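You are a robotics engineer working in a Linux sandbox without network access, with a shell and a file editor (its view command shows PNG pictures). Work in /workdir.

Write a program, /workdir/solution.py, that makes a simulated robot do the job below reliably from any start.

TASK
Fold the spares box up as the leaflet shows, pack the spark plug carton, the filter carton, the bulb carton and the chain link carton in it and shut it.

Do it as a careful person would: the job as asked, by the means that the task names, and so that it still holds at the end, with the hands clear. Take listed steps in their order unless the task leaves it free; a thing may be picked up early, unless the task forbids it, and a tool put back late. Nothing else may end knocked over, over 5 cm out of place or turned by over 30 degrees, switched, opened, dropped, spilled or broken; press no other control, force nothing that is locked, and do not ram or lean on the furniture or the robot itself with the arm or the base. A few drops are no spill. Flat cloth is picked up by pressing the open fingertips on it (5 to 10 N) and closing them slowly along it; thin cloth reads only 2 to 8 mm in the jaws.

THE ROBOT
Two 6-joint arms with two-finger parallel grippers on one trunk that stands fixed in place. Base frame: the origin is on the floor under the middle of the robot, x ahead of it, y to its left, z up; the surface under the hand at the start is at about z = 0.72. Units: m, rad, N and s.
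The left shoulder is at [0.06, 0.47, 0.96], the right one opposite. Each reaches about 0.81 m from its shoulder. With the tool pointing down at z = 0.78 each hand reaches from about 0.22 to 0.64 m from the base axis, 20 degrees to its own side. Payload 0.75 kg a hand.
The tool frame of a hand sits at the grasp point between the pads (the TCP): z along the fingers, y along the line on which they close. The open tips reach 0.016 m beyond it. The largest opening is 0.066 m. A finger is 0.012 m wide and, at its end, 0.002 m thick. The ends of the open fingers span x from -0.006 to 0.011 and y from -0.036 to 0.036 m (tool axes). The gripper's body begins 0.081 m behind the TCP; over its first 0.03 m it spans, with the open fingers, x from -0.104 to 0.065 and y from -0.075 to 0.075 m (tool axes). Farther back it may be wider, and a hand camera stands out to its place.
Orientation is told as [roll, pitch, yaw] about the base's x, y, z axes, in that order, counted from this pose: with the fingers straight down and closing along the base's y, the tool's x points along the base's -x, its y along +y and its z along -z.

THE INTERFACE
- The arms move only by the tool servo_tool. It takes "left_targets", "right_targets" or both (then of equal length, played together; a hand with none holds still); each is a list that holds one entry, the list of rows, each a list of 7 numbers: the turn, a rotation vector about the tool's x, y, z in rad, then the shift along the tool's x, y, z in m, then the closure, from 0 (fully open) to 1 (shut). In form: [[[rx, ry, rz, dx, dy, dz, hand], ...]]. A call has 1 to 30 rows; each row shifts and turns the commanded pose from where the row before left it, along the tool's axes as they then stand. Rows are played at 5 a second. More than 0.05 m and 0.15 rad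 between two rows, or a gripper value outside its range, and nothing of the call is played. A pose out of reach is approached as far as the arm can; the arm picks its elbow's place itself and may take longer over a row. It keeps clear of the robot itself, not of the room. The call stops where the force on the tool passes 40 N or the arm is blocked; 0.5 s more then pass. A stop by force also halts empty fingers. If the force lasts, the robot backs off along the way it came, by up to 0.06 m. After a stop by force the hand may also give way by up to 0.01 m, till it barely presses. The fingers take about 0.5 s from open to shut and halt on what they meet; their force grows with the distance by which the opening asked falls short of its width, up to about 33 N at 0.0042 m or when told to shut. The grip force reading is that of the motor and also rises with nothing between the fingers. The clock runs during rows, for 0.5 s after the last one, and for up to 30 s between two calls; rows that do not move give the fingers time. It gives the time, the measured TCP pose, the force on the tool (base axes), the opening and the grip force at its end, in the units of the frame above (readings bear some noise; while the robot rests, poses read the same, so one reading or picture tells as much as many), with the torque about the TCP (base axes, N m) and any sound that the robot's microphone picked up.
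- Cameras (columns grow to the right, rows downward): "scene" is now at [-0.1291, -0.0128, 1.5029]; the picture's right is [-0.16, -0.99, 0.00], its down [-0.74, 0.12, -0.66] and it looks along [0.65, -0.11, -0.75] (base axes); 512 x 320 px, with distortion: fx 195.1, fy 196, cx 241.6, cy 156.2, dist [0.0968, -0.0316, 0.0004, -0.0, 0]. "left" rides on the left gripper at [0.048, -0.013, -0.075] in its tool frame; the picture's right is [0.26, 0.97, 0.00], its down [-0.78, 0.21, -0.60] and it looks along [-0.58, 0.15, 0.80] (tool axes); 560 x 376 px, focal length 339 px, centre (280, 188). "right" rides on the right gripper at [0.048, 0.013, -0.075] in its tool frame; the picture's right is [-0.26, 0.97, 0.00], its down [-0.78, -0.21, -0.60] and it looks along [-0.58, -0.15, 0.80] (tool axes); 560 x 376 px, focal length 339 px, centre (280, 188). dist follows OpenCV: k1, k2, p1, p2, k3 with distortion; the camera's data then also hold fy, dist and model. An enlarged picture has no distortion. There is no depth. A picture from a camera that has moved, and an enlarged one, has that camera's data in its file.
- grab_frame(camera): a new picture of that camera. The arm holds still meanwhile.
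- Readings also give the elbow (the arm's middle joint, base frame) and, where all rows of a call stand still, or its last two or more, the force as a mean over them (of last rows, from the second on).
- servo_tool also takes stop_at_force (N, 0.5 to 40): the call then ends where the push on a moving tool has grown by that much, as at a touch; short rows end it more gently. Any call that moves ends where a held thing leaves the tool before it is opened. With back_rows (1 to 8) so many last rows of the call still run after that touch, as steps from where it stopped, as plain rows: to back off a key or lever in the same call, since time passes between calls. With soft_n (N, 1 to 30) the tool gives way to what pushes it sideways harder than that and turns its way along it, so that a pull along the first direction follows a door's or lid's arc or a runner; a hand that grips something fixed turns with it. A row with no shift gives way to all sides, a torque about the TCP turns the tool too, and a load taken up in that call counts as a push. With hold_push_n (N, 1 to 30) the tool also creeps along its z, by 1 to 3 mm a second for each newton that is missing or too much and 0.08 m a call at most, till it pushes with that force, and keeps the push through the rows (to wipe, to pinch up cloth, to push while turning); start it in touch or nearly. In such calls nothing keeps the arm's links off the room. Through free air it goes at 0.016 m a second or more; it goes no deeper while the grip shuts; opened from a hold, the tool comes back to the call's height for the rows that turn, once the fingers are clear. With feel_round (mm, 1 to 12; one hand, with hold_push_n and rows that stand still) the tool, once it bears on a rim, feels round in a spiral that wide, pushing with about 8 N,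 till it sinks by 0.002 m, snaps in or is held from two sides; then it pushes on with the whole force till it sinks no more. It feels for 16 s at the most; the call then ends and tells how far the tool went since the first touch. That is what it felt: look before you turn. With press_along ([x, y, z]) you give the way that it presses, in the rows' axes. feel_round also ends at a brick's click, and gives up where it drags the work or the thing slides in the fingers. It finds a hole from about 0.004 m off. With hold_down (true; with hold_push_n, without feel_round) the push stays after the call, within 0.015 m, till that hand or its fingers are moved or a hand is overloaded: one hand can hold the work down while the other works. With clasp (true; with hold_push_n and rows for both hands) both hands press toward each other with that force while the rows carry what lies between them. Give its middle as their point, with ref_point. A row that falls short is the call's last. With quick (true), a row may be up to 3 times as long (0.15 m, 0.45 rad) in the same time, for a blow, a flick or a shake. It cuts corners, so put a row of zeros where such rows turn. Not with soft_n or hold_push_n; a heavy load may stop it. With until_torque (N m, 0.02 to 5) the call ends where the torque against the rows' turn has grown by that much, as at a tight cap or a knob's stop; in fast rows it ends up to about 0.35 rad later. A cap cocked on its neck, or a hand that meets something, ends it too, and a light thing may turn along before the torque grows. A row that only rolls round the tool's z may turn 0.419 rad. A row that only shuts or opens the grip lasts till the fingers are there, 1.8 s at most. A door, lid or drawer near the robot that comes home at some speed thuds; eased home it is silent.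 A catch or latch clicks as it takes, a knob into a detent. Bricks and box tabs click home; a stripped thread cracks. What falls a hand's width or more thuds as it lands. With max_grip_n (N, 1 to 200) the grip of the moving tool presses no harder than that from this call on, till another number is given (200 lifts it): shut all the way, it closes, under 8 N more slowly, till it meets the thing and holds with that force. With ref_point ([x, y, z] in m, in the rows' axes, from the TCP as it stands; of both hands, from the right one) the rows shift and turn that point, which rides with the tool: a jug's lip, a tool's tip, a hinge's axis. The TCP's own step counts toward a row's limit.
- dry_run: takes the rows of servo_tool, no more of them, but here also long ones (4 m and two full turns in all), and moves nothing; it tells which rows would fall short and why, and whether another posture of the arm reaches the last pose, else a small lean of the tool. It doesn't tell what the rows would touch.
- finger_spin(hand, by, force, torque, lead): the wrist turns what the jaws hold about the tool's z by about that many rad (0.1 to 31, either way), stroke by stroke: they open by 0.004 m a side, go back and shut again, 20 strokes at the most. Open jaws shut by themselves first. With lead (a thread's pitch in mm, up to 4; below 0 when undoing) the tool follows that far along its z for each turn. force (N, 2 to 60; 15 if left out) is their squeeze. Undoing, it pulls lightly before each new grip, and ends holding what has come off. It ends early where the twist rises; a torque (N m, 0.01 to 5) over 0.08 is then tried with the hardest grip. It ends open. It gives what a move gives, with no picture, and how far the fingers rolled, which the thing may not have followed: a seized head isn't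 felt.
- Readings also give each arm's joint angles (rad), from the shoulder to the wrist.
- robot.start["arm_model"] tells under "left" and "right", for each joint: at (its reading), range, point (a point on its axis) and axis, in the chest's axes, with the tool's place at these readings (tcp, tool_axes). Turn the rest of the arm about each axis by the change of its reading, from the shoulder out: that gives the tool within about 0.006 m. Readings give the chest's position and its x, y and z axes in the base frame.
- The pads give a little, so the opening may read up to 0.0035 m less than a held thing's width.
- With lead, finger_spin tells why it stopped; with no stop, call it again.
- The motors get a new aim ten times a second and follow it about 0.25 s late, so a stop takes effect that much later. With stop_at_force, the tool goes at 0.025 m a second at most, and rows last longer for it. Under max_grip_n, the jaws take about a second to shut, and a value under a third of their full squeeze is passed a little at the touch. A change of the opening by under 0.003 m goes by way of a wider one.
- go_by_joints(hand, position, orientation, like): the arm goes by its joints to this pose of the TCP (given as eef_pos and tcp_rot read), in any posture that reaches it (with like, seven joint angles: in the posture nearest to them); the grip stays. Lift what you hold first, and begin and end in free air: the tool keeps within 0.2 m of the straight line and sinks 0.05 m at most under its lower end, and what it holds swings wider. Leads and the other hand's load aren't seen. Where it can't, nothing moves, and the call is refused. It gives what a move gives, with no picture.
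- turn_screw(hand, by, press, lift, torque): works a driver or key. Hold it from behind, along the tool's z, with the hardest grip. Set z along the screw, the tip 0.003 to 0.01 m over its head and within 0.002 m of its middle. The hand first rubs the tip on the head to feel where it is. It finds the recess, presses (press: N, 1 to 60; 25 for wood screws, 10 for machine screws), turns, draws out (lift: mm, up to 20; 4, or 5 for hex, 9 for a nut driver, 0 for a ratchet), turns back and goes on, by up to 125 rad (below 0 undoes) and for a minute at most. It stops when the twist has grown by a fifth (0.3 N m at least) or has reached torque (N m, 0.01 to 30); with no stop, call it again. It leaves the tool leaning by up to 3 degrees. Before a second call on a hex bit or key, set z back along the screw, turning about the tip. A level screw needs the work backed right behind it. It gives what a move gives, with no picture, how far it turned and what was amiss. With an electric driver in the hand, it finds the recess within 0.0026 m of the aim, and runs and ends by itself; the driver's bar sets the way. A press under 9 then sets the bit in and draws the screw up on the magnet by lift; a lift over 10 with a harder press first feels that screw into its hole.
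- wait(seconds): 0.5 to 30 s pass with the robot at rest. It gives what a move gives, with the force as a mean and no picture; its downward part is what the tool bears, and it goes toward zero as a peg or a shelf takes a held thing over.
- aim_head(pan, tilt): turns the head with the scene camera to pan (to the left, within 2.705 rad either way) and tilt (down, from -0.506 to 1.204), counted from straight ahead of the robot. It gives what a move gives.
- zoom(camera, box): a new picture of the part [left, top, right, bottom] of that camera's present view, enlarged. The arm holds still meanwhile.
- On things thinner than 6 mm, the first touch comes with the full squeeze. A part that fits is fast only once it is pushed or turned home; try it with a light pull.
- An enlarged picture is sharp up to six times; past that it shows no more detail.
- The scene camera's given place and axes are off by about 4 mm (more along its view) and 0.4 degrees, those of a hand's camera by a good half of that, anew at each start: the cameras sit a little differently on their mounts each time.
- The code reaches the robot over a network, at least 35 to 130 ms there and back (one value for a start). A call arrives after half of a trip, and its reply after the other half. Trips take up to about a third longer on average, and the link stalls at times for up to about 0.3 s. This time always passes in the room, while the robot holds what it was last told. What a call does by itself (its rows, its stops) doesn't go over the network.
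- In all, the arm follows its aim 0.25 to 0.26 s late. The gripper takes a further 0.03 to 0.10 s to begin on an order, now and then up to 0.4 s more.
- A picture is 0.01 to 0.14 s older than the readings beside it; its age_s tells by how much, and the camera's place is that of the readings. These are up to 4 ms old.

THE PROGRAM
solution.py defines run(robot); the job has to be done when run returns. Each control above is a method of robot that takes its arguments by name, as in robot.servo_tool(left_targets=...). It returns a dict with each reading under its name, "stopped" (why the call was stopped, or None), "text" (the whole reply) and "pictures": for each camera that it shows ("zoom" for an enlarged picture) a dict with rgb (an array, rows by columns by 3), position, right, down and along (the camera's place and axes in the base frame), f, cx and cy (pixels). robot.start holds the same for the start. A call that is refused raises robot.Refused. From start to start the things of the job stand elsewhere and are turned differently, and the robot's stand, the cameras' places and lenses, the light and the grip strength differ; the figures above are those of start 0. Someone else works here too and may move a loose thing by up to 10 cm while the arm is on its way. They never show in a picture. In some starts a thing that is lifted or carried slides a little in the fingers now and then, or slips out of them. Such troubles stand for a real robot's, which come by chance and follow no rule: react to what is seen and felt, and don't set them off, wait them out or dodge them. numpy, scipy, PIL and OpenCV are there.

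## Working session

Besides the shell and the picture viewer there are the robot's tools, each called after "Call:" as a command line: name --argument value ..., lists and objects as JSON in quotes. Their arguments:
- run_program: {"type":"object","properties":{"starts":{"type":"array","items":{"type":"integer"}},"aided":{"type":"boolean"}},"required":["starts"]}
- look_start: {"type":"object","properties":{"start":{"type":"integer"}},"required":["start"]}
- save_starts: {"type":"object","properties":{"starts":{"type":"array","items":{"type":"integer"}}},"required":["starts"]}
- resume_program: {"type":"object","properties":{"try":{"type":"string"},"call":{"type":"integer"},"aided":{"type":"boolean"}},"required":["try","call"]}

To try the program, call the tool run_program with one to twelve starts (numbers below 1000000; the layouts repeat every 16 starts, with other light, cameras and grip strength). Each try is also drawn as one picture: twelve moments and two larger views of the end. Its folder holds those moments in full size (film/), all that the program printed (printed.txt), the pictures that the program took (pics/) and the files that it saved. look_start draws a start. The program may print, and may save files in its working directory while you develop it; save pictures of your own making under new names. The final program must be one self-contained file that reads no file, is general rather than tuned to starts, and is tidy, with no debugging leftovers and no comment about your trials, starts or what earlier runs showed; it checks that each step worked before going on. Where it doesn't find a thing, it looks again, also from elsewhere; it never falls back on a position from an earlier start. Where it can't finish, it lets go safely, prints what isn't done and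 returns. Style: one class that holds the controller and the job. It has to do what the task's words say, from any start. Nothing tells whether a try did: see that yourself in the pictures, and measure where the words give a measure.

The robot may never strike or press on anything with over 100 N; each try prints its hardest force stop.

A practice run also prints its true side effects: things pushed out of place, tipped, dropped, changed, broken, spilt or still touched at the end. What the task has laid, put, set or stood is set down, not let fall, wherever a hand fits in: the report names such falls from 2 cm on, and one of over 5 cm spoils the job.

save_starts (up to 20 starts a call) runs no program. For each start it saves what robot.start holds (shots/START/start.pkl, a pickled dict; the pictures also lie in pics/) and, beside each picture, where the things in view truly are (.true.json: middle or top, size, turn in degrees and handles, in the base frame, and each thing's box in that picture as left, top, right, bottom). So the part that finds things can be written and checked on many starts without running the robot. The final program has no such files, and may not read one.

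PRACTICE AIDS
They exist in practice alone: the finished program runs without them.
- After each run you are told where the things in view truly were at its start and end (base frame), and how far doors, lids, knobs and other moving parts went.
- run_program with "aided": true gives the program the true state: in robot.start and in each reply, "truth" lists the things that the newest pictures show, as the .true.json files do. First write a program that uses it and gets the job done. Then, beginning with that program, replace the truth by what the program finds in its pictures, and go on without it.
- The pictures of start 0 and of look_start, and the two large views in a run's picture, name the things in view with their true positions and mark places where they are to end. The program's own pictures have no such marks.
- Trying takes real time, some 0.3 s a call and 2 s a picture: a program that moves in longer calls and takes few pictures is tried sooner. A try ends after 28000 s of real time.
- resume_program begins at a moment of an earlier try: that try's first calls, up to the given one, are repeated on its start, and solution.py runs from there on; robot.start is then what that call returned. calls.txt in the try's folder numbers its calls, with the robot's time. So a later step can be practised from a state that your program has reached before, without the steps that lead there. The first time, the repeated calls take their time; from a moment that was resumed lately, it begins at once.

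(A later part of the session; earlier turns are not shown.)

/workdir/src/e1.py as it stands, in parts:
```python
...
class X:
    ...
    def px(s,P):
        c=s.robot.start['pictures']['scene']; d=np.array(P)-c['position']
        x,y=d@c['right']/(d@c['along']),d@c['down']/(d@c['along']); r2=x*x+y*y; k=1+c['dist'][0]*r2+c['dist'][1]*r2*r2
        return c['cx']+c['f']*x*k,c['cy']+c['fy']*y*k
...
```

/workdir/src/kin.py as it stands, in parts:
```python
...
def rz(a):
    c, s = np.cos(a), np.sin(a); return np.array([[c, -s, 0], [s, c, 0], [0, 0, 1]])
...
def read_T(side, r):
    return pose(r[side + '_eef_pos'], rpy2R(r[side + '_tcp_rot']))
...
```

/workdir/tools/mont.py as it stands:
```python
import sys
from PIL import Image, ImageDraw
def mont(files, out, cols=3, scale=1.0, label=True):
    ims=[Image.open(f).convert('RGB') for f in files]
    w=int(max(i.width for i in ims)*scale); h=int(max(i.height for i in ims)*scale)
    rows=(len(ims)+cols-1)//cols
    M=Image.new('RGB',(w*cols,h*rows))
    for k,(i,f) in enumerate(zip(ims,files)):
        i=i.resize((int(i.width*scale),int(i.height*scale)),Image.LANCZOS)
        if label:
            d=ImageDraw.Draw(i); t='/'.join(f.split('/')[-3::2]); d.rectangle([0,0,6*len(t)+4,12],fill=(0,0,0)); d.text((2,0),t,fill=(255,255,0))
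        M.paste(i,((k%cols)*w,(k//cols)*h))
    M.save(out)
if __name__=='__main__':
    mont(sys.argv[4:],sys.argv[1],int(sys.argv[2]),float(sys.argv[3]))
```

Call:
run_program --starts '[0]' --aided true

```text
start 0: the program ran to its end; ended at 82 s after 75 calls; force stops 0; side effects: none; picture: runs/004_start0/film.png
truly, at the start (base frame, m): spares box middle [0.462, -0.184, 0.721], turned 158.0 degrees; spark plug carton middle [0.457, 0.036, 0.731], turned -154.0 degrees; spares box inside top [0.461, -0.186, 0.723], turned 158.0 degrees; filter carton middle [0.521, 0.143, 0.731], turned 33.0 degrees; bulb carton middle [0.68, 0.291, 0.73], turned -55.0 degrees; chain link carton middle [0.606, 0.201, 0.729], turned 35.0 degrees; spares box right side middle [0.359, -0.143, 0.721], turned to 0.0 degrees (shut 90.0, open 0.0); spares box right front ear middle [0.396, -0.053, 0.721], turned to -0.0 degrees (shut 90.0, open 0.0); spares box right back ear middle [0.324, -0.232, 0.721], turned to 0.0 degrees (shut 90.0, open 0.0); spares box front wall middle [0.498, -0.095, 0.721], turned to -0.0 degrees (shut 90.0, open 0.0); spares box wall top middle [0.508, -0.07, 0.721], turned to -0.0 degrees (shut 90.0, open 0.0); spares box inner wall middle [0.518, -0.045, 0.721], turned to -0.0 degrees (shut 90.0, open 0.0); spares box back wall middle [0.426, -0.273, 0.721], turned to -0.0 degrees (shut 90.0, open 0.0); spares box right lid wing middle [0.299, -0.323, 0.721], turned to 0.0 degrees (shut 90.0, open 0.0); spares box lid middle [0.393, -0.357, 0.721], turned to -0.0 degrees (shut 90.0, open 0.0); box leaflet middle [0.779, 0.088, 0.853], turned -136.0 degrees
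truly, at the end (base frame, m): spares box middle [0.462, -0.184, 0.721], turned 158.0 degrees; spark plug carton middle [0.457, 0.036, 0.731], turned -154.0 degrees; spares box inside top [0.461, -0.186, 0.723], turned 158.0 degrees; filter carton middle [0.521, 0.143, 0.731], turned 33.0 degrees; bulb carton middle [0.68, 0.291, 0.73], turned -55.0 degrees; chain link carton middle [0.606, 0.201, 0.729], turned 35.0 degrees; spares box right back ear middle [0.324, -0.232, 0.721], turned to 0.0 degrees (shut 90.0, open 0.0); spares box right side middle [0.359, -0.143, 0.721], turned to 0.0 degrees (shut 90.0, open 0.0); spares box back wall middle [0.426, -0.273, 0.721], turned to -0.0 degrees (shut 90.0, open 0.0); spares box right lid wing middle [0.299, -0.323, 0.721], turned to 0.0 degrees (shut 90.0, open 0.0); spares box right front ear middle [0.396, -0.053, 0.721], turned to -0.0 degrees (shut 90.0, open 0.0); spares box lid middle [0.393, -0.357, 0.721], turned to -0.0 degrees (shut 90.0, open 0.0); spares box front wall middle [0.498, -0.095, 0.721], turned to -0.0 degrees (shut 90.0, open 0.0); spares box wall top middle [0.508, -0.07, 0.721], turned to -0.0 degrees (shut 90.0, open 0.0); spares box left back ear middle [0.529, -0.314, 0.721], turned to 0.0 degrees (shut 90.0, open 0.0); spares box left side middle [0.565, -0.225, 0.721], turned to 0.0 degrees (shut 90.0, open 0.0)
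truly, parts that move: spares box right side turns from 90 (shut) to 0 (open) degrees: 0 at the start, 0 to 0 on the way, 0 at the end; spares box right front ear turns from 90 (shut) to 0 (open) degrees: -0 at the start, -0 to -0 on the way, -0 at the end; spares box right back ear turns from 90 (shut) to 0 (open) degrees: 0 at the start, 0 to 0 on the way, 0 at the end; spares box front wall turns from 90 (shut) to 0 (open) degrees: -0 at the start, -0 to -0 on the way, -0 at the end; spares box wall top turns from 90 (shut) to 0 (open) degrees: -0 at the start, -0 to -0 on the way, -0 at the end; spares box inner wall turns from 90 (shut) to 0 (open) degrees: -0 at the start, -0 to -0 on the way, -0 at the end; spares box back wall turns from 90 (shut) to 0 (open) degrees: -0 at the start, -0 to -0 on the way, -0 at the end; spares box right lid wing turns from 90 (shut) to 0 (open) degrees: 0 at the start, 0 to 0 on the way, 0 at the end
0087 -0.0141  0.0005  0.0102] fk err [0.0002 0.0018] [-5.2, -1.0, -0.1]
right None q [0.681 0.559 1.361 0.086 1.646 0.784] cmd-q [ 0.0045  0.0112 -0.0154 -0.0125  0.0109  0.0128] fk err [0.0003 0.001 ] [-6.3, -5.3, -1.0]
right None q [ 0.686  0.361  1.569 -0.051  1.709  1.237] cmd-q [ 0.0067 -0.0117  0.0035 -0.0132  0.007   0.0115] fk err [0.0006 0.0018] [6.0, 4.4, -1.8]
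right None q [ 0.353  0.258  1.763  0.173  1.552 -0.606] cmd-q [ 0.0013  0.0022 -0.0057 -0.0098  0.0017  0.0074] fk err [0.0005 0.0023] [-5.6, -1.0, -0.3]
right None q [0.417 0.023 2.22  0.531 1.038 0.272] cmd-q [ 0.007  -0.0102  0.0054 -0.0158 -0.0043  0.0201] fk err [0.0002 0.0012] [3.9, 2.0, -2.0]
right None q [ 0.52   0.368  1.782 -0.003  1.297 -0.325] cmd-q [ 0.009   0.0035 -0.0009 -0.0167 -0.0052  0.0048] fk err [0.0003 0.0018] [-2.9, -3.3, 0.1]
right None q [0.393 0.182 1.995 0.382 1.169 0.133] cmd-q [-0.0006 -0.0138  0.0049 -0.0112 -0.0053  0.0136] fk err [0.0004 0.003 ] [5.2, 1.6, -1.0]
right None q [ 0.757  0.272  1.662 -0.091  1.504  1.297] cmd-q [ 0.0069  0.008  -0.0053 -0.0129  0.0024  0.0118] fk err [0.0004 0.0013] [-4.6, -5.0, -0.1]
right None q [ 0.716  0.318  1.625 -0.201  1.552  0.187] cmd-q [-0.0009  0.0048 -0.0035 -0.0126 -0.0018 -0.004 ] fk err [0.0007 0.0039] [-4.6, -3.4, -0.5]
right None q [0.752 0.374 1.525 0.072 1.745 0.658] cmd-q [ 0.0052  0.0075 -0.0029 -0.0032  0.0028  0.0083] fk err [0.0005 0.0032] [-4.4, -5.4, -0.4]
right None q [ 0.553 -0.007  1.993  0.269  1.129 -0.51 ] cmd-q [ 0.0048 -0.0097  0.003  -0.0118  0.0012  0.0077] fk err [0.0004 0.0023] [5.7, 3.2, 0.1]
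right None q [0.469 0.501 1.438 0.6   1.782 0.78 ] cmd-q [ 0.0016  0.0069 -0.0099 -0.0064  0.0021  0.0146] fk err [0.0004 0.0018] [-7.6, -3.3, 0.6]
right None q [ 0.469  0.506  1.431  0.604  1.784 -0.773] cmd-q [ 0.0016  0.0019 -0.0029 -0.0104  0.0001 -0.0016] fk err [0.0002 0.0014] [-0.5, -0.2, 0.4]
right None q [ 0.469  0.506  1.431  0.604  1.785 -2.34 ] cmd-q [ 0.0016  0.0019 -0.0029 -0.0104 -0.0009 -0.0038] fk err [0.0001 0.0011] [-2.9, -1.2, 0.6]
right None q [0.469 0.506 1.429 0.604 1.787 0.784] cmd-q [ 0.0016  0.0019 -0.0009 -0.0104 -0.0029  0.0106] fk err [0.0007 0.0024] [-2.3, -1.0, -0.1]
right None q [ 0.469  0.508  1.429  0.602  1.784 -0.771] cmd-q [ 0.0016 -0.0001 -0.0009 -0.0084  0.0001 -0.0036] fk err [0.0004 0.002 ] [-0.8, 0.0, 1.8]
right None q [ 0.469  0.508  1.428  0.602  1.785 -2.339] cmd-q [ 0.0016 -0.0001  0.0001 -0.0084 -0.0009 -0.0048] fk err [0.0005 0.0025] [-1.6, -0.8, 0.4]
```

```bash
cd /workdir; ls runs/004*; cut -c1-220 runs/004*/printed.txt
```

```text
calls.txt
film
film.png
log.pkl
pics
printed.txt
solution.py
left None q [ 0.108 -0.192  1.986 -0.014  1.349  0.11 ] cmd-q [-0.0049 -0.0074  0.0066  0.014  -0.0005 -0.0069] fk err [0.0007 0.001 ] [6.0, 0.3, 0.6]
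right None q [-0.436 -0.134  1.778  0.023  1.517 -0.436] cmd-q [ 0.0146 -0.0024 -0.0188 -0.023   0.0017  0.0146] fk err [0.0005 0.0016] [-4.6, 3.2, -2.7]
right None q [ 0.623  0.483  1.695 -0.075  1.496  0.148] cmd-q [-0.0003  0.0083 -0.0056 -0.0088  0.0071  0.0117] fk err [0.0003 0.0009] [-5.4, -4.1, 0.5]
right None q [ 0.565 -0.014  2.023  0.216  0.925  0.991] cmd-q [ 0.0096 -0.0068 -0.0007 -0.0189  0.0027  0.0216] fk err [0.0004 0.0011] [5.0, 2.6, -1.7]
right None q [0.478 0.042 1.953 0.087 1.203 0.993] cmd-q [ 0.0037  0.0072 -0.0147 -0.0161  0.0073  0.0109] fk err [0.0004 0.0031] [-4.6, -2.1, -1.2]
right None q [ 0.716  0.061  1.997  0.18   1.11  -0.525] cmd-q [ 0.0092  0.0125 -0.0031 -0.0069  0.0067  0.0053] fk err [0.0002 0.0014] [0.1, -0.7, 1.9]
right None q [ 0.735  0.176  1.829 -0.073  1.176  0.417] cmd-q [ 0.0084  0.0118 -0.013  -0.0114  0.0093  0.0144] fk err [0.0005 0.0023] [-4.4, -4.5, -0.2]
right None q [ 0.499 -0.038  2.093  0.428  1.066  0.312] cmd-q [ 0.0026 -0.0104  0.0007 -0.0143 -0.001   0.0133] fk err [0.0004 0.0013] [5.4, 3.1, -0.1]
right None q [0.436 0.044 2.152 0.412 0.878 0.616] cmd-q [-0.0022  0.0047  0.0039 -0.0193 -0.0031  0.0222] fk err [0.0003 0.0012] [0.4, 1.1, 2.2]
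right None q [0.614 0.185 2.023 0.33  0.731 0.723] cmd-q [ 0.0045  0.0071 -0.0055 -0.0168 -0.0051  0.0113] fk err [0.0002 0.0009] [-4.3, -2.9, 0.5]
right None q [ 0.852  0.445  1.63  -0.117  1.428  1.319] cmd-q [ 0.0037  0.0065 -0.0029 -0.0086  0.0022  0.0141] fk err [0.0002 0.0027] [-4.5, -5.4, 0.2]
right None q [0.565 0.382 1.646 0.054 1.646 0.969] cmd-q [ 0.0022 -0.0134 -0.0021 -0.0087  0.0049 -0.0001] fk err [0.0001 0.0007] [3.6, 2.2, -2.6]
right None q [ 0.595  0.26   1.868  0.497  1.031 -0.185] cmd-q [ 0.0001 -0.0037  0.0024 -0.0097 -0.0007  0.0061] fk err [0.0003 0.0018] [4.2, 2.3, -0.6]
right None q [ 0.606  0.372  1.648  0.319  1.182 -0.325] cmd-q [ 0.0051  0.0091 -0.0148 -0.0138  0.0074 -0.0015] fk err [0.0005 0.0022] [-5.2, -3.4, -0.3]
right None q [ 0.63   0.009  2.096  0.363  0.841 -0.651] cmd-q [ 0.0093 -0.0105  0.0044 -0.0144 -0.0038  0.0129] fk err [0.0008 0.0023] [4.2, 3.1, -0.5]
right None q [ 0.166  0.286  1.745  0.461  1.552 -1.098] cmd-q [ 0.0053  0.0004 -0.0087 -0.0141  0.0005  0.0102] fk err [0.0002 0.0018] [-5.2, -1.0, -0.1]
right None q [0.681 0.559 1.361 0.086 1.646 0.784] cmd-q [ 0.0045  0.0112 -0.0154 -0.0125  0.0109  0.0128] fk err [0.0003 0.001 ] [-6.3, -5.3, -1.0]
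right None q [ 0.686  0.361  1.569 -0.051  1.709  1.237] cmd-q [ 0.0067 -0.0117  0.0035 -0.0132  0.007   0.0115] fk err [0.0006 0.0018] [6.0, 4.4, -1.8]
right None q [ 0.353  0.258  1.763  0.173  1.552 -0.606] cmd-q [ 0.0013  0.0022 -0.0057 -0.0098  0.0017  0.0074] fk err [0.0005 0.0023] [-5.6, -1.0, -0.3]
right None q [0.417 0.023 2.22  0.531 1.038 0.272] cmd-q [ 0.007  -0.0102  0.0054 -0.0158 -0.0043  0.0201] fk err [0.0002 0.0012] [3.9, 2.0, -2.0]
right None q [ 0.52   0.368  1.782 -0.003  1.297 -0.325] cmd-q [ 0.009   0.0035 -0.0009 -0.0167 -0.0052  0.0048] fk err [0.0003 0.0018] [-2.9, -3.3, 0.1]
right None q [0.393 0.182 1.995 0.382 1.169 0.133] cmd-q [-0.0006 -0.0138  0.0049 -0.0112 -0.0053  0.0136] fk err [0.0004 0.003 ] [5.2, 1.6, -1.0]
right None q [ 0.757  0.272  1.662 -0.091  1.504  1.297] cmd-q [ 0.0069  0.008  -0.0053 -0.0129  0.0024  0.0118] fk err [0.0004 0.0013] [-4.6, -5.0, -0.1]
right None q [ 0.716  0.318  1.625 -0.201  1.552  0.187] cmd-q [-0.0009  0.0048 -0.0035 -0.0126 -0.0018 -0.004 ] fk err [0.0007 0.0039] [-4.6, -3.4, -0.5]
right None q [0.752 0.374 1.525 0.072 1.745 0.658] cmd-q [ 0.0052  0.0075 -0.0029 -0.0032  0.0028  0.0083] fk err [0.0005 0.0032] [-4.4, -5.4, -0.4]
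right None q [ 0.553 -0.007  1.993  0.269  1.129 -0.51 ] cmd-q [ 0.0048 -0.0097  0.003  -0.0118  0.0012  0.0077] fk err [0.0004 0.0023] [5.7, 3.2, 0.1]
right None q [0.469 0.501 1.438 0.6   1.782 0.78 ] cmd-q [ 0.0016  0.0069 -0.0099 -0.0064  0.0021  0.0146] fk err [0.0004 0.0018] [-7.6, -3.3, 0.6]
right None q [ 0.469  0.506  1.431  0.604  1.784 -0.773] cmd-q [ 0.0016  0.0019 -0.0029 -0.0104  0.0001 -0.0016] fk err [0.0002 0.0014] [-0.5, -0.2, 0.4]
right None q [ 0.469  0.506  1.431  0.604  1.785 -2.34 ] cmd-q [ 0.0016  0.0019 -0.0029 -0.0104 -0.0009 -0.0038] fk err [0.0001 0.0011] [-2.9, -1.2, 0.6]
right None q [0.469 0.506 1.429 0.604 1.787 0.784] cmd-q [ 0.0016  0.0019 -0.0009 -0.0104 -0.0029  0.0106] fk err [0.0007 0.0024] [-2.3, -1.0, -0.1]
right None q [ 0.469  0.508  1.429  0.602  1.784 -0.771] cmd-q [ 0.0016 -0.0001 -0.0009 -0.0084  0.0001 -0.0036] fk err [0.0004 0.002 ] [-0.8, 0.0, 1.8]
right None q [ 0.469  0.508  1.428  0.602  1.785 -2.339] cmd-q [ 0.0016 -0.0001  0.0001 -0.0084 -0.0009 -0.0048] fk err [0.0005 0.0025] [-1.6, -0.8, 0.4]
```

```bash
cd /workdir; ls runs/004*/pics/*.png | tr '\n' ' ' | sed 's/runs.004_start0.pics.//g'; python3 tools/mont.py tmp/m.png 2 1.5 runs/004_start0/pics/00[2-7]_*.png;  python3 tools/mont.py tmp/m2.png 4 1 $(ls runs/004_start0/pics/*zoom.png | tail -12)
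```

```text
000_left.png 000_right.png 000_scene.png 002_scene.png 003_zoom.png 004_zoom.png 005_zoom.png 006_zoom.png 007_zoom.png 009_right.png 012_right.png 014_right.png 017_right.png 019_right.png 021_right.png 024_right.png 026_right.png 028_right.png 031_right.png 033_right.png 035_right.png 038_right.png 040_right.png 042_right.png 045_right.png 048_right.png 050_right.png 053_right.png 055_right.png 057_right.png 060_right.png 062_right.png 064_right.png 067_zoom.png 068_zoom.png 070_zoom.png 071_zoom.png 074_zoom.png 075_zoom.png 076_right.png 079_zoom.png 080_zoom.png 082_zoom.png 083_zoom.png 086_zoom.png 087_zoom.png 088_right.png 
```

View /workdir/tmp/m.png

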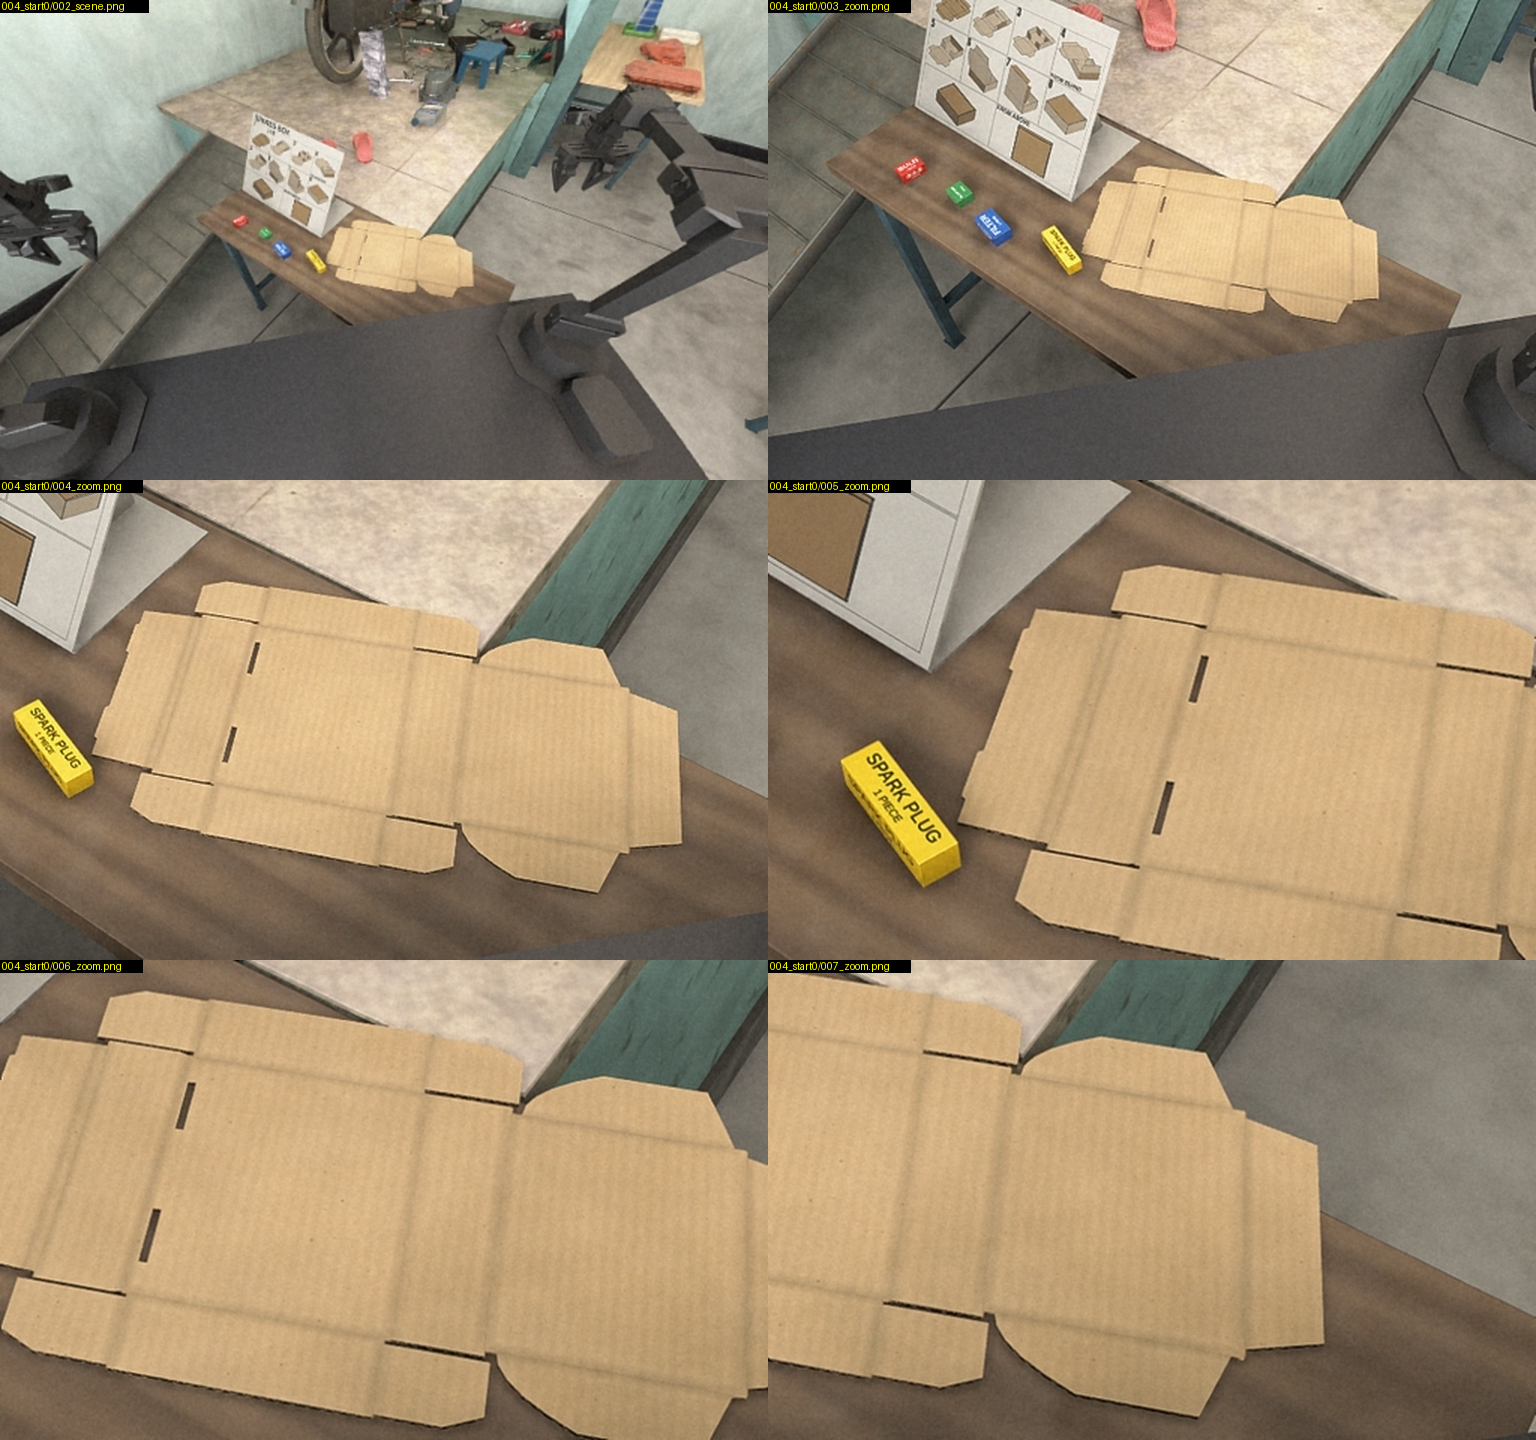

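View /workdir/tmp/m2.png

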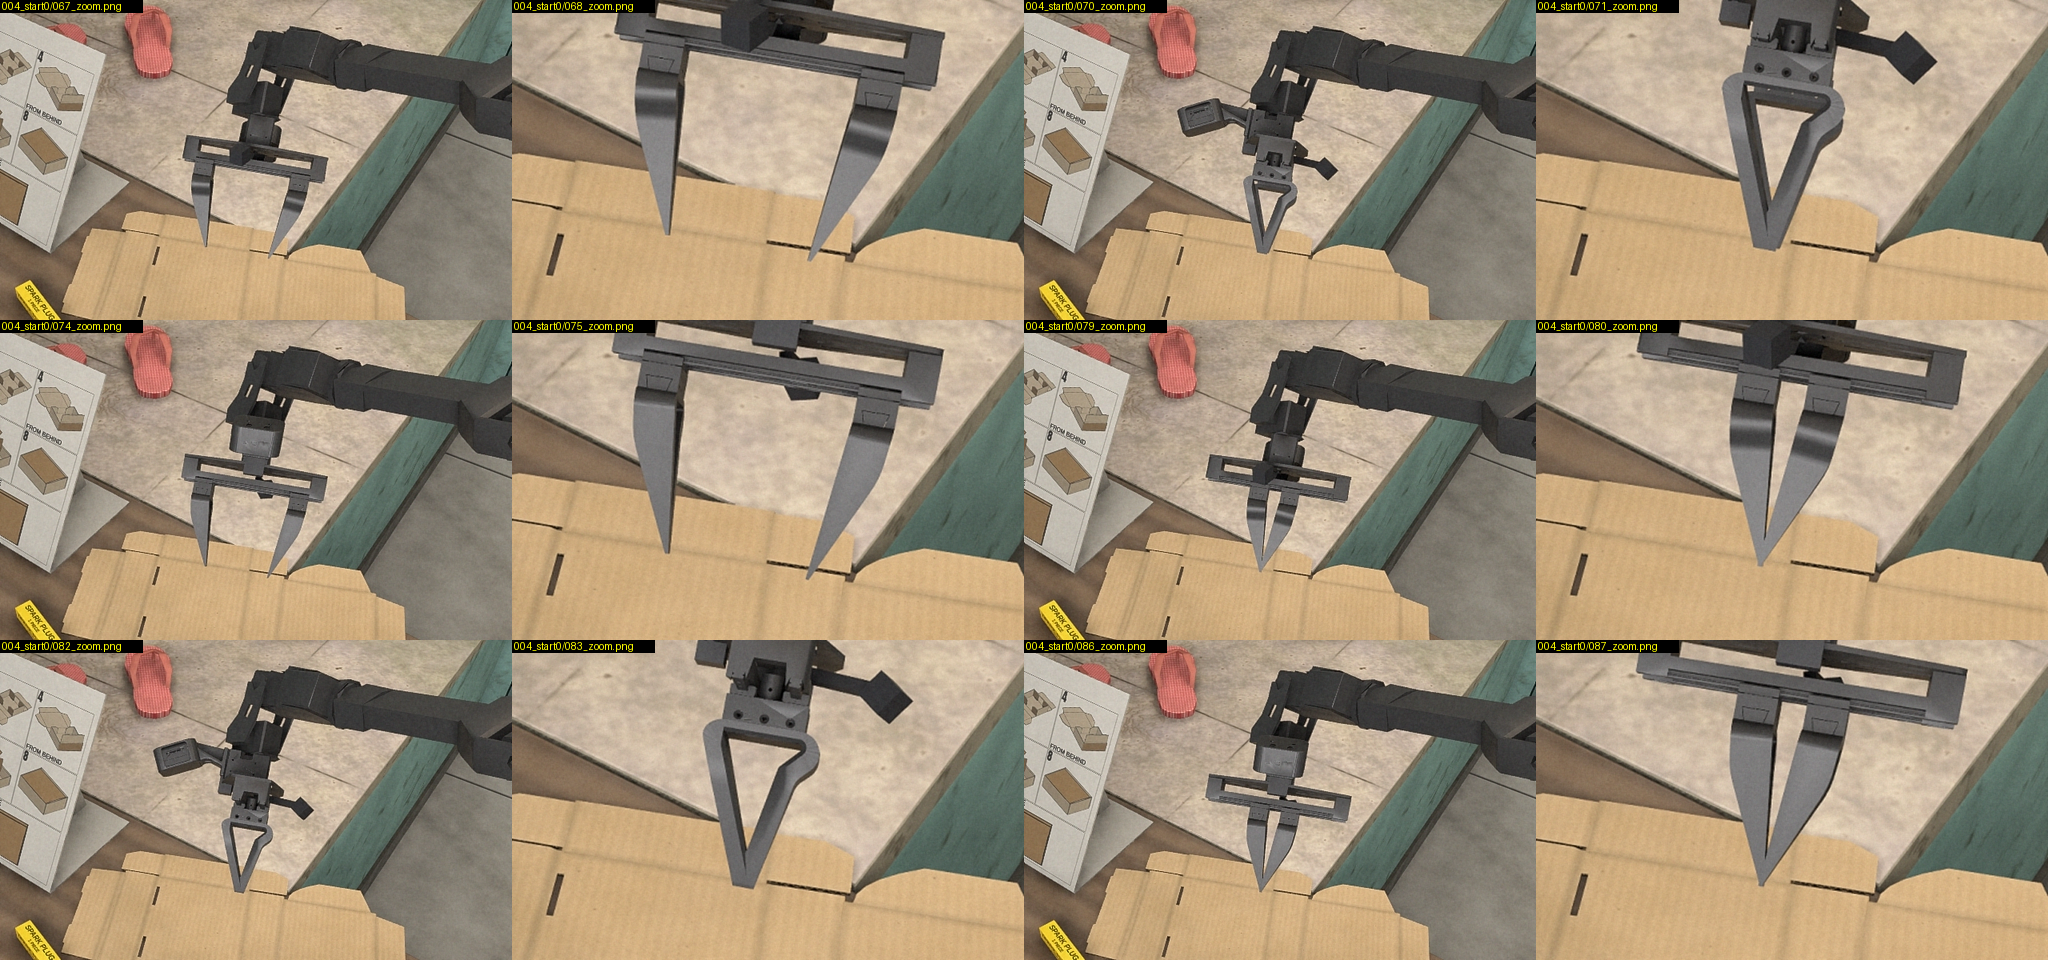

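```bash
cd /workdir; cat > tools/rect.py <<'EOF'
import sys; sys.path.insert(0,'src')
from kin import *
from PIL import Image
L=pickle.load(open('runs/004_start0/log.pkl','rb'))
def proj(c,P):
    d=P-c['position']; z=d@c['along']
    return c['cx']+c['f']*(d@c['right'])/z, c['cy']+c['f']*(d@c['down'])/z
S=3
ys,xs=np.meshgrid(np.arange(-200*S,310*S)/S,np.arange(-150*S,150*S)/S)
P=np.stack([xs,ys,0*xs],-1)/1000@rz(np.radians(158)).T+[0.462,-0.184,0.723]
acc=np.zeros(P.shape);w=np.zeros(P.shape[:2])
for e in L:
    if e['tag']=='blank':
        u,v=proj(e['pic'],P); m=(u>1)&(u<510)&(v>1)&(v<318)
        im=cv2.remap(e['pic']['rgb'],(u-.5).astype('f'),(v-.5).astype('f'),cv2.INTER_CUBIC)
        k=e['pic']['f']**4
        acc+=im*m[...,None]*k; w+=m*k
im=(acc/np.maximum(w,1)[...,None]).astype('uint8').copy()
for y in range(-200,310,20):
    cv2.putText(im,str(y),((y+200)*S,10),0,0.35,(255,255,255))
    for x in range(-140,150,20): cv2.circle(im,((y+200)*S,(x+150)*S),1,(0,0,255),-1)
for x in range(-140,150,20): cv2.putText(im,str(x),(0,(x+150)*S),0,0.35,(255,255,255))
Image.fromarray(im).save('tmp/m.png')
c=L[1]['pic']
def back(u,v,z=0.72):
    d=c['along']+c['right']*(u-c['cx'])/c['f']+c['down']*(v-c['cy'])/c['f']; return c['position']+d*(z-c['position'][2])/d[2]
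for n,(u,v) in dict(nl=(826,160),fr=(1461,295),near=(1120,363),leafR=(1074,202),leafL=(914,105),leafB=(1139,141),end=(1448,326)).items():
    p=back((u-768)/1.5,v/1.5); print(n,p.round(3),(rz(np.radians(-44))@p).round(3))
print(rz(np.radians(-44))@[0.462,-0.184,0], rz(np.radians(-44))@[0.779,0.088,0])
EOF
python3 tools/rect.py; python3 tools/mont.py tmp/m2.png 4 0.8 $(ls runs/004_start0/pics/*right.png | tail -12)
```

```text
nl [0.732 0.46  0.72 ] [ 0.846 -0.177  0.72 ]
fr [ 0.274 -0.549  0.72 ] [-0.184 -0.585  0.72 ]
near [ 0.249 -0.024  0.72 ] [ 0.162 -0.19   0.72 ]
leafR [0.556 0.018 0.72 ] [ 0.413 -0.373  0.72 ]
leafL [0.865 0.316 0.72 ] [ 0.842 -0.373  0.72 ]
leafB [ 0.688 -0.114  0.72 ] [ 0.416 -0.56   0.72 ]
end [ 0.228 -0.504  0.72 ] [-0.186 -0.521  0.72 ]
[ 0.20451785 -0.45329069  0.        ] [ 0.62149564 -0.47783697  0.        ]
```

View /workdir/tmp/m.png

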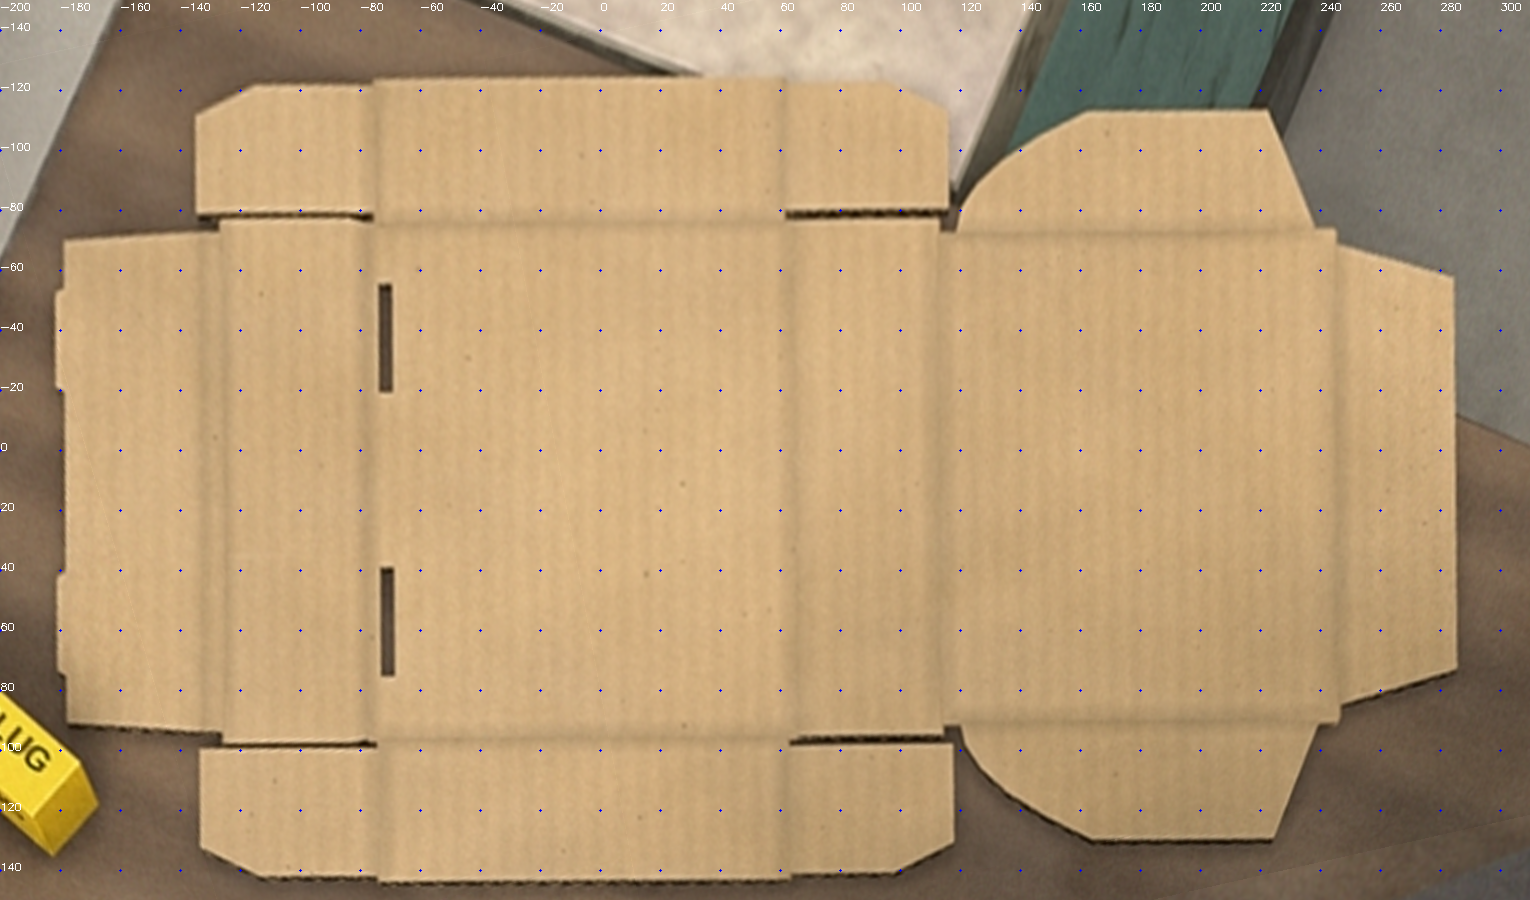

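View /workdir/tmp/m2.png

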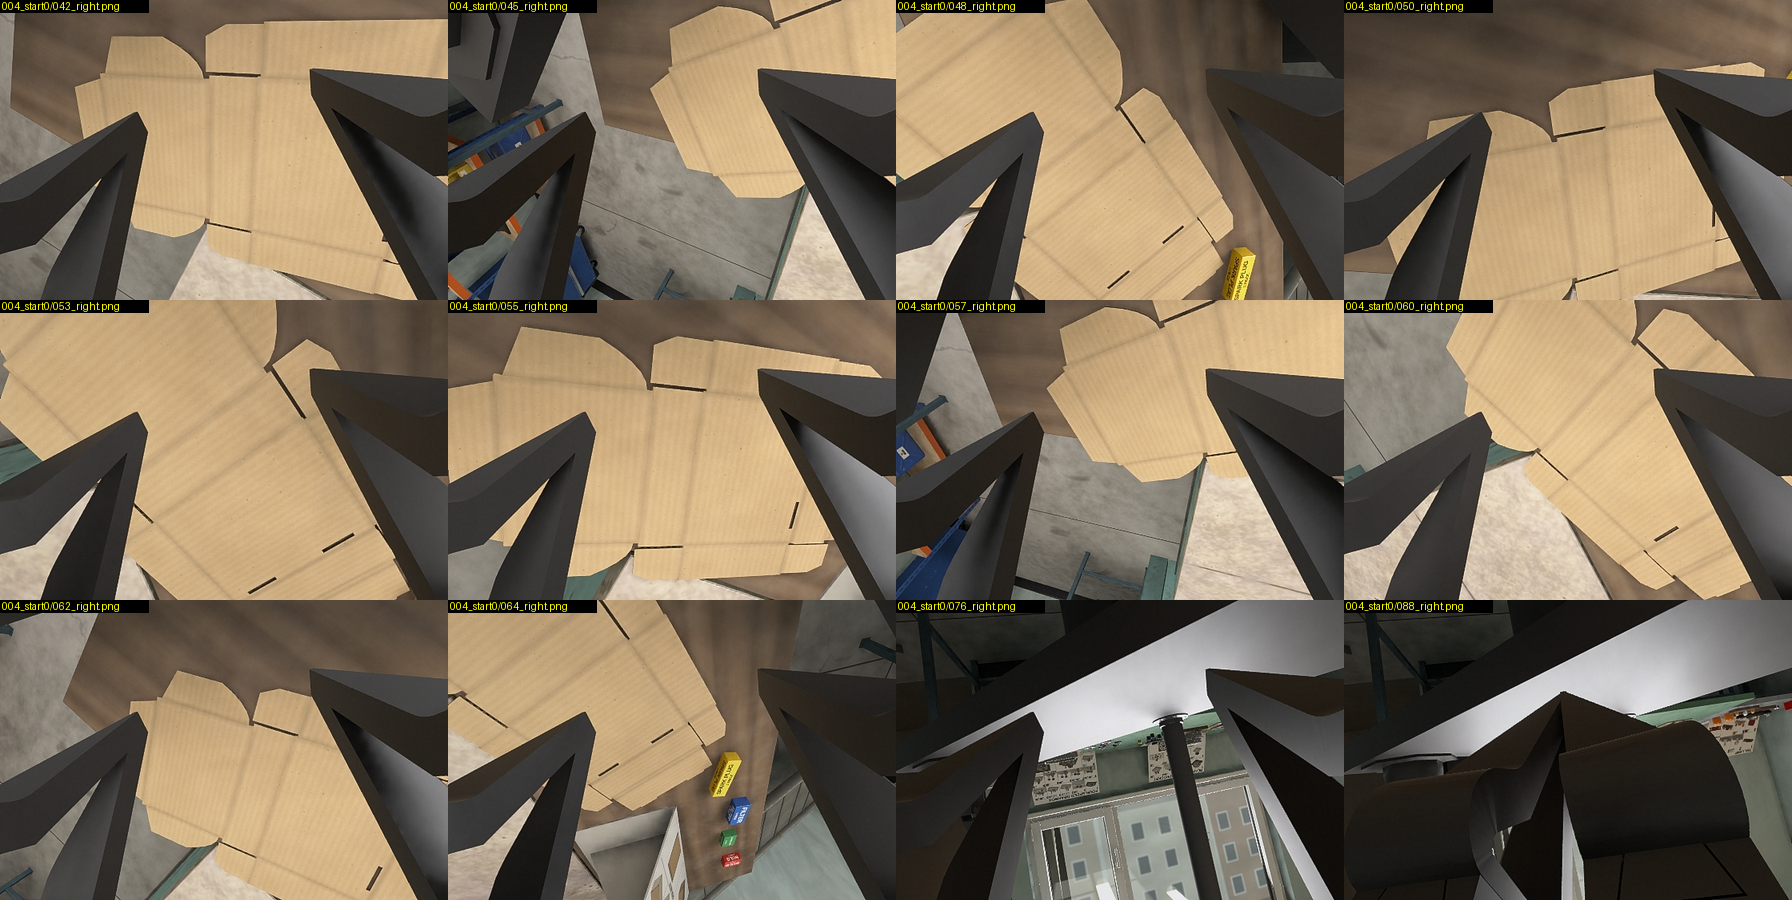

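```bash
cd /workdir; cat > tools/rectg.py <<'EOF'
import sys; sys.path.insert(0,'src')
from kin import *
from PIL import Image
L=pickle.load(open('runs/004_start0/log.pkl','rb'))
def proj(c,P):
    d=P-c['position']; z=d@c['along']
    return c['cx']+c['f']*(d@c['right'])/z, c['cy']+c['f']*(d@c['down'])/z
G=[e for e in L if e['tag']=='grip']
def one(e,ax,S,a0,a1,z0,z1,st):
    T=read_T('right',e['r'])
    a,z=np.meshgrid(np.arange(a0*S,a1*S)/S,np.arange(z0*S,z1*S)/S)
    P=T[:3,3]+a[...,None]*T[:3,ax]/1000+z[...,None]*T[:3,2]/1000
    u,v=proj(e['pic'],P)
    im=cv2.remap(e['pic']['rgb'],(u-.5).astype('f'),(v-.5).astype('f'),cv2.INTER_CUBIC)
    for y in range(a0,a1,st):
        cv2.putText(im,str(y),(int((y-a0)*S),10),0,0.35,(255,0,0))
        for x in range(z0,z1,st): cv2.circle(im,(int((y-a0)*S),int((x-z0)*S)),1,(0,255,0),-1)
    for x in range(z0,z1,st): cv2.putText(im,str(x),(0,int((x-z0)*S)),0,0.35,(255,0,0))
    return im
A=np.hstack([one(G[1],1,4,-70,70,-100,30,10),one(G[7],1,4,-70,70,-100,30,10),one(G[9],0,4,-40,80,-100,30,10)])
B=np.hstack([one(G[0],1,2,-120,140,-240,20,20),one(G[4],1,2,-120,140,-240,20,20),one(G[8],0,2,-140,140,-240,20,20)])
Image.fromarray(np.vstack([A,B])).save('tmp/m.png')
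EOF
python3 tools/rectg.py
```

```text
(no output)
```

View /workdir/tmp/m.png

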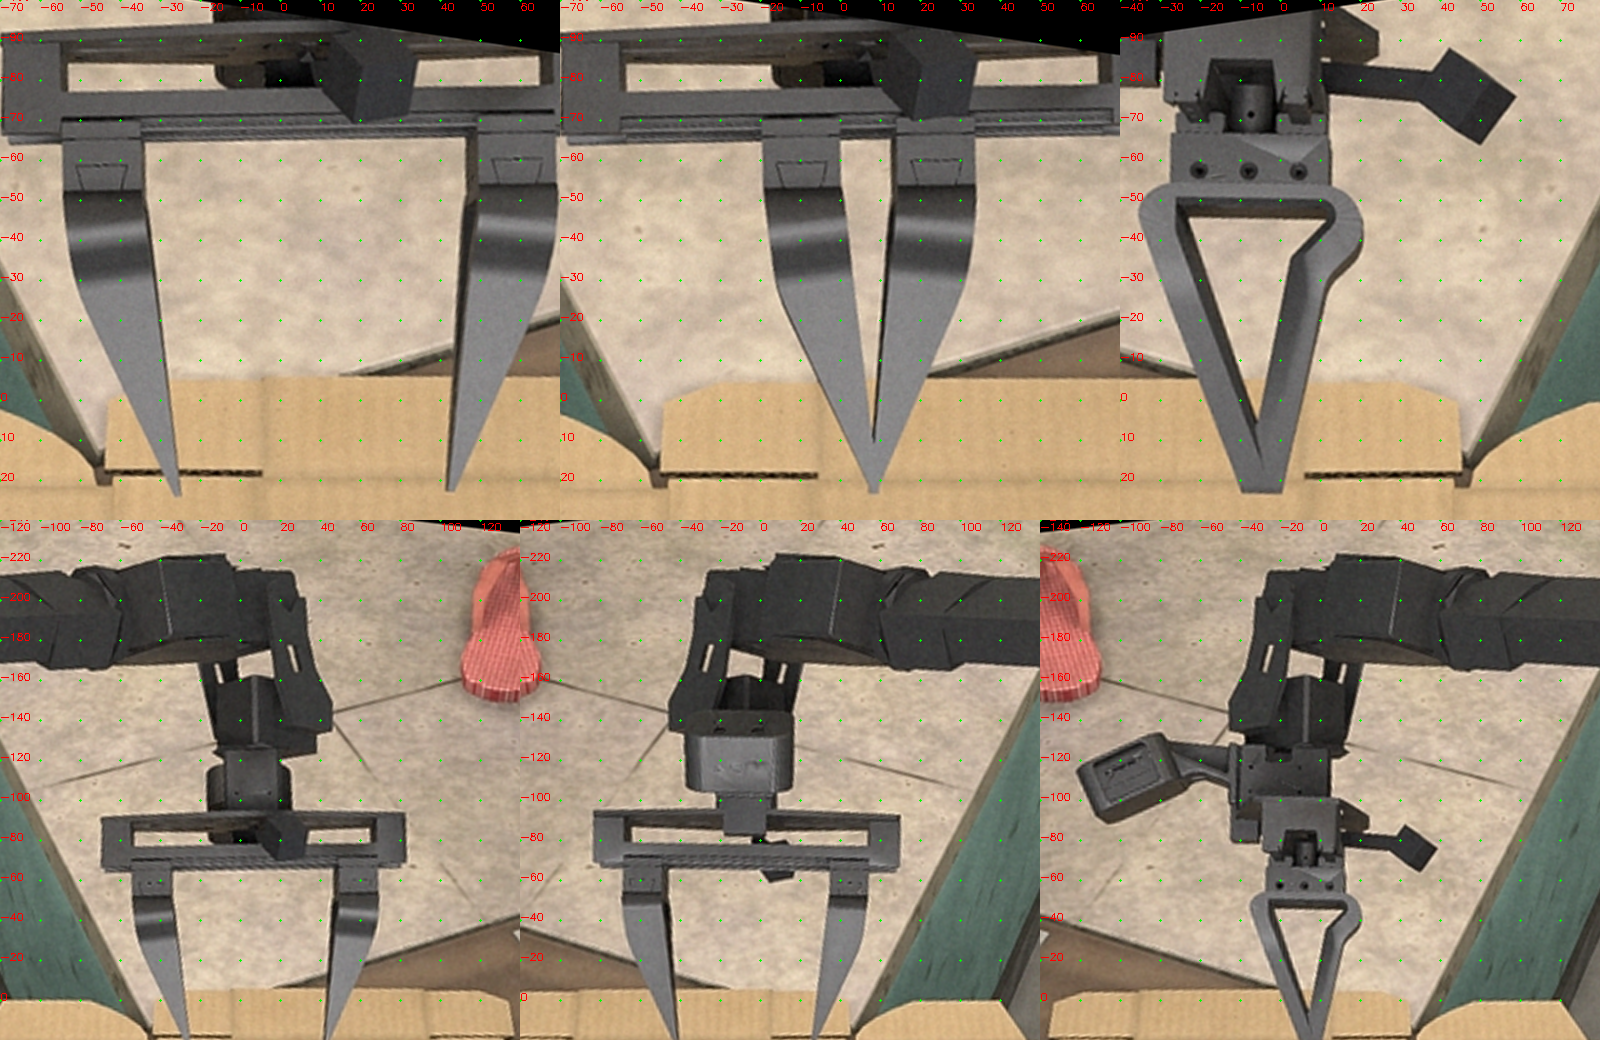

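```bash
cd /workdir; python3 tools/mont.py tmp/m.png 4 0.7 tmp/s??_right.png
```

```text
(no output)
```

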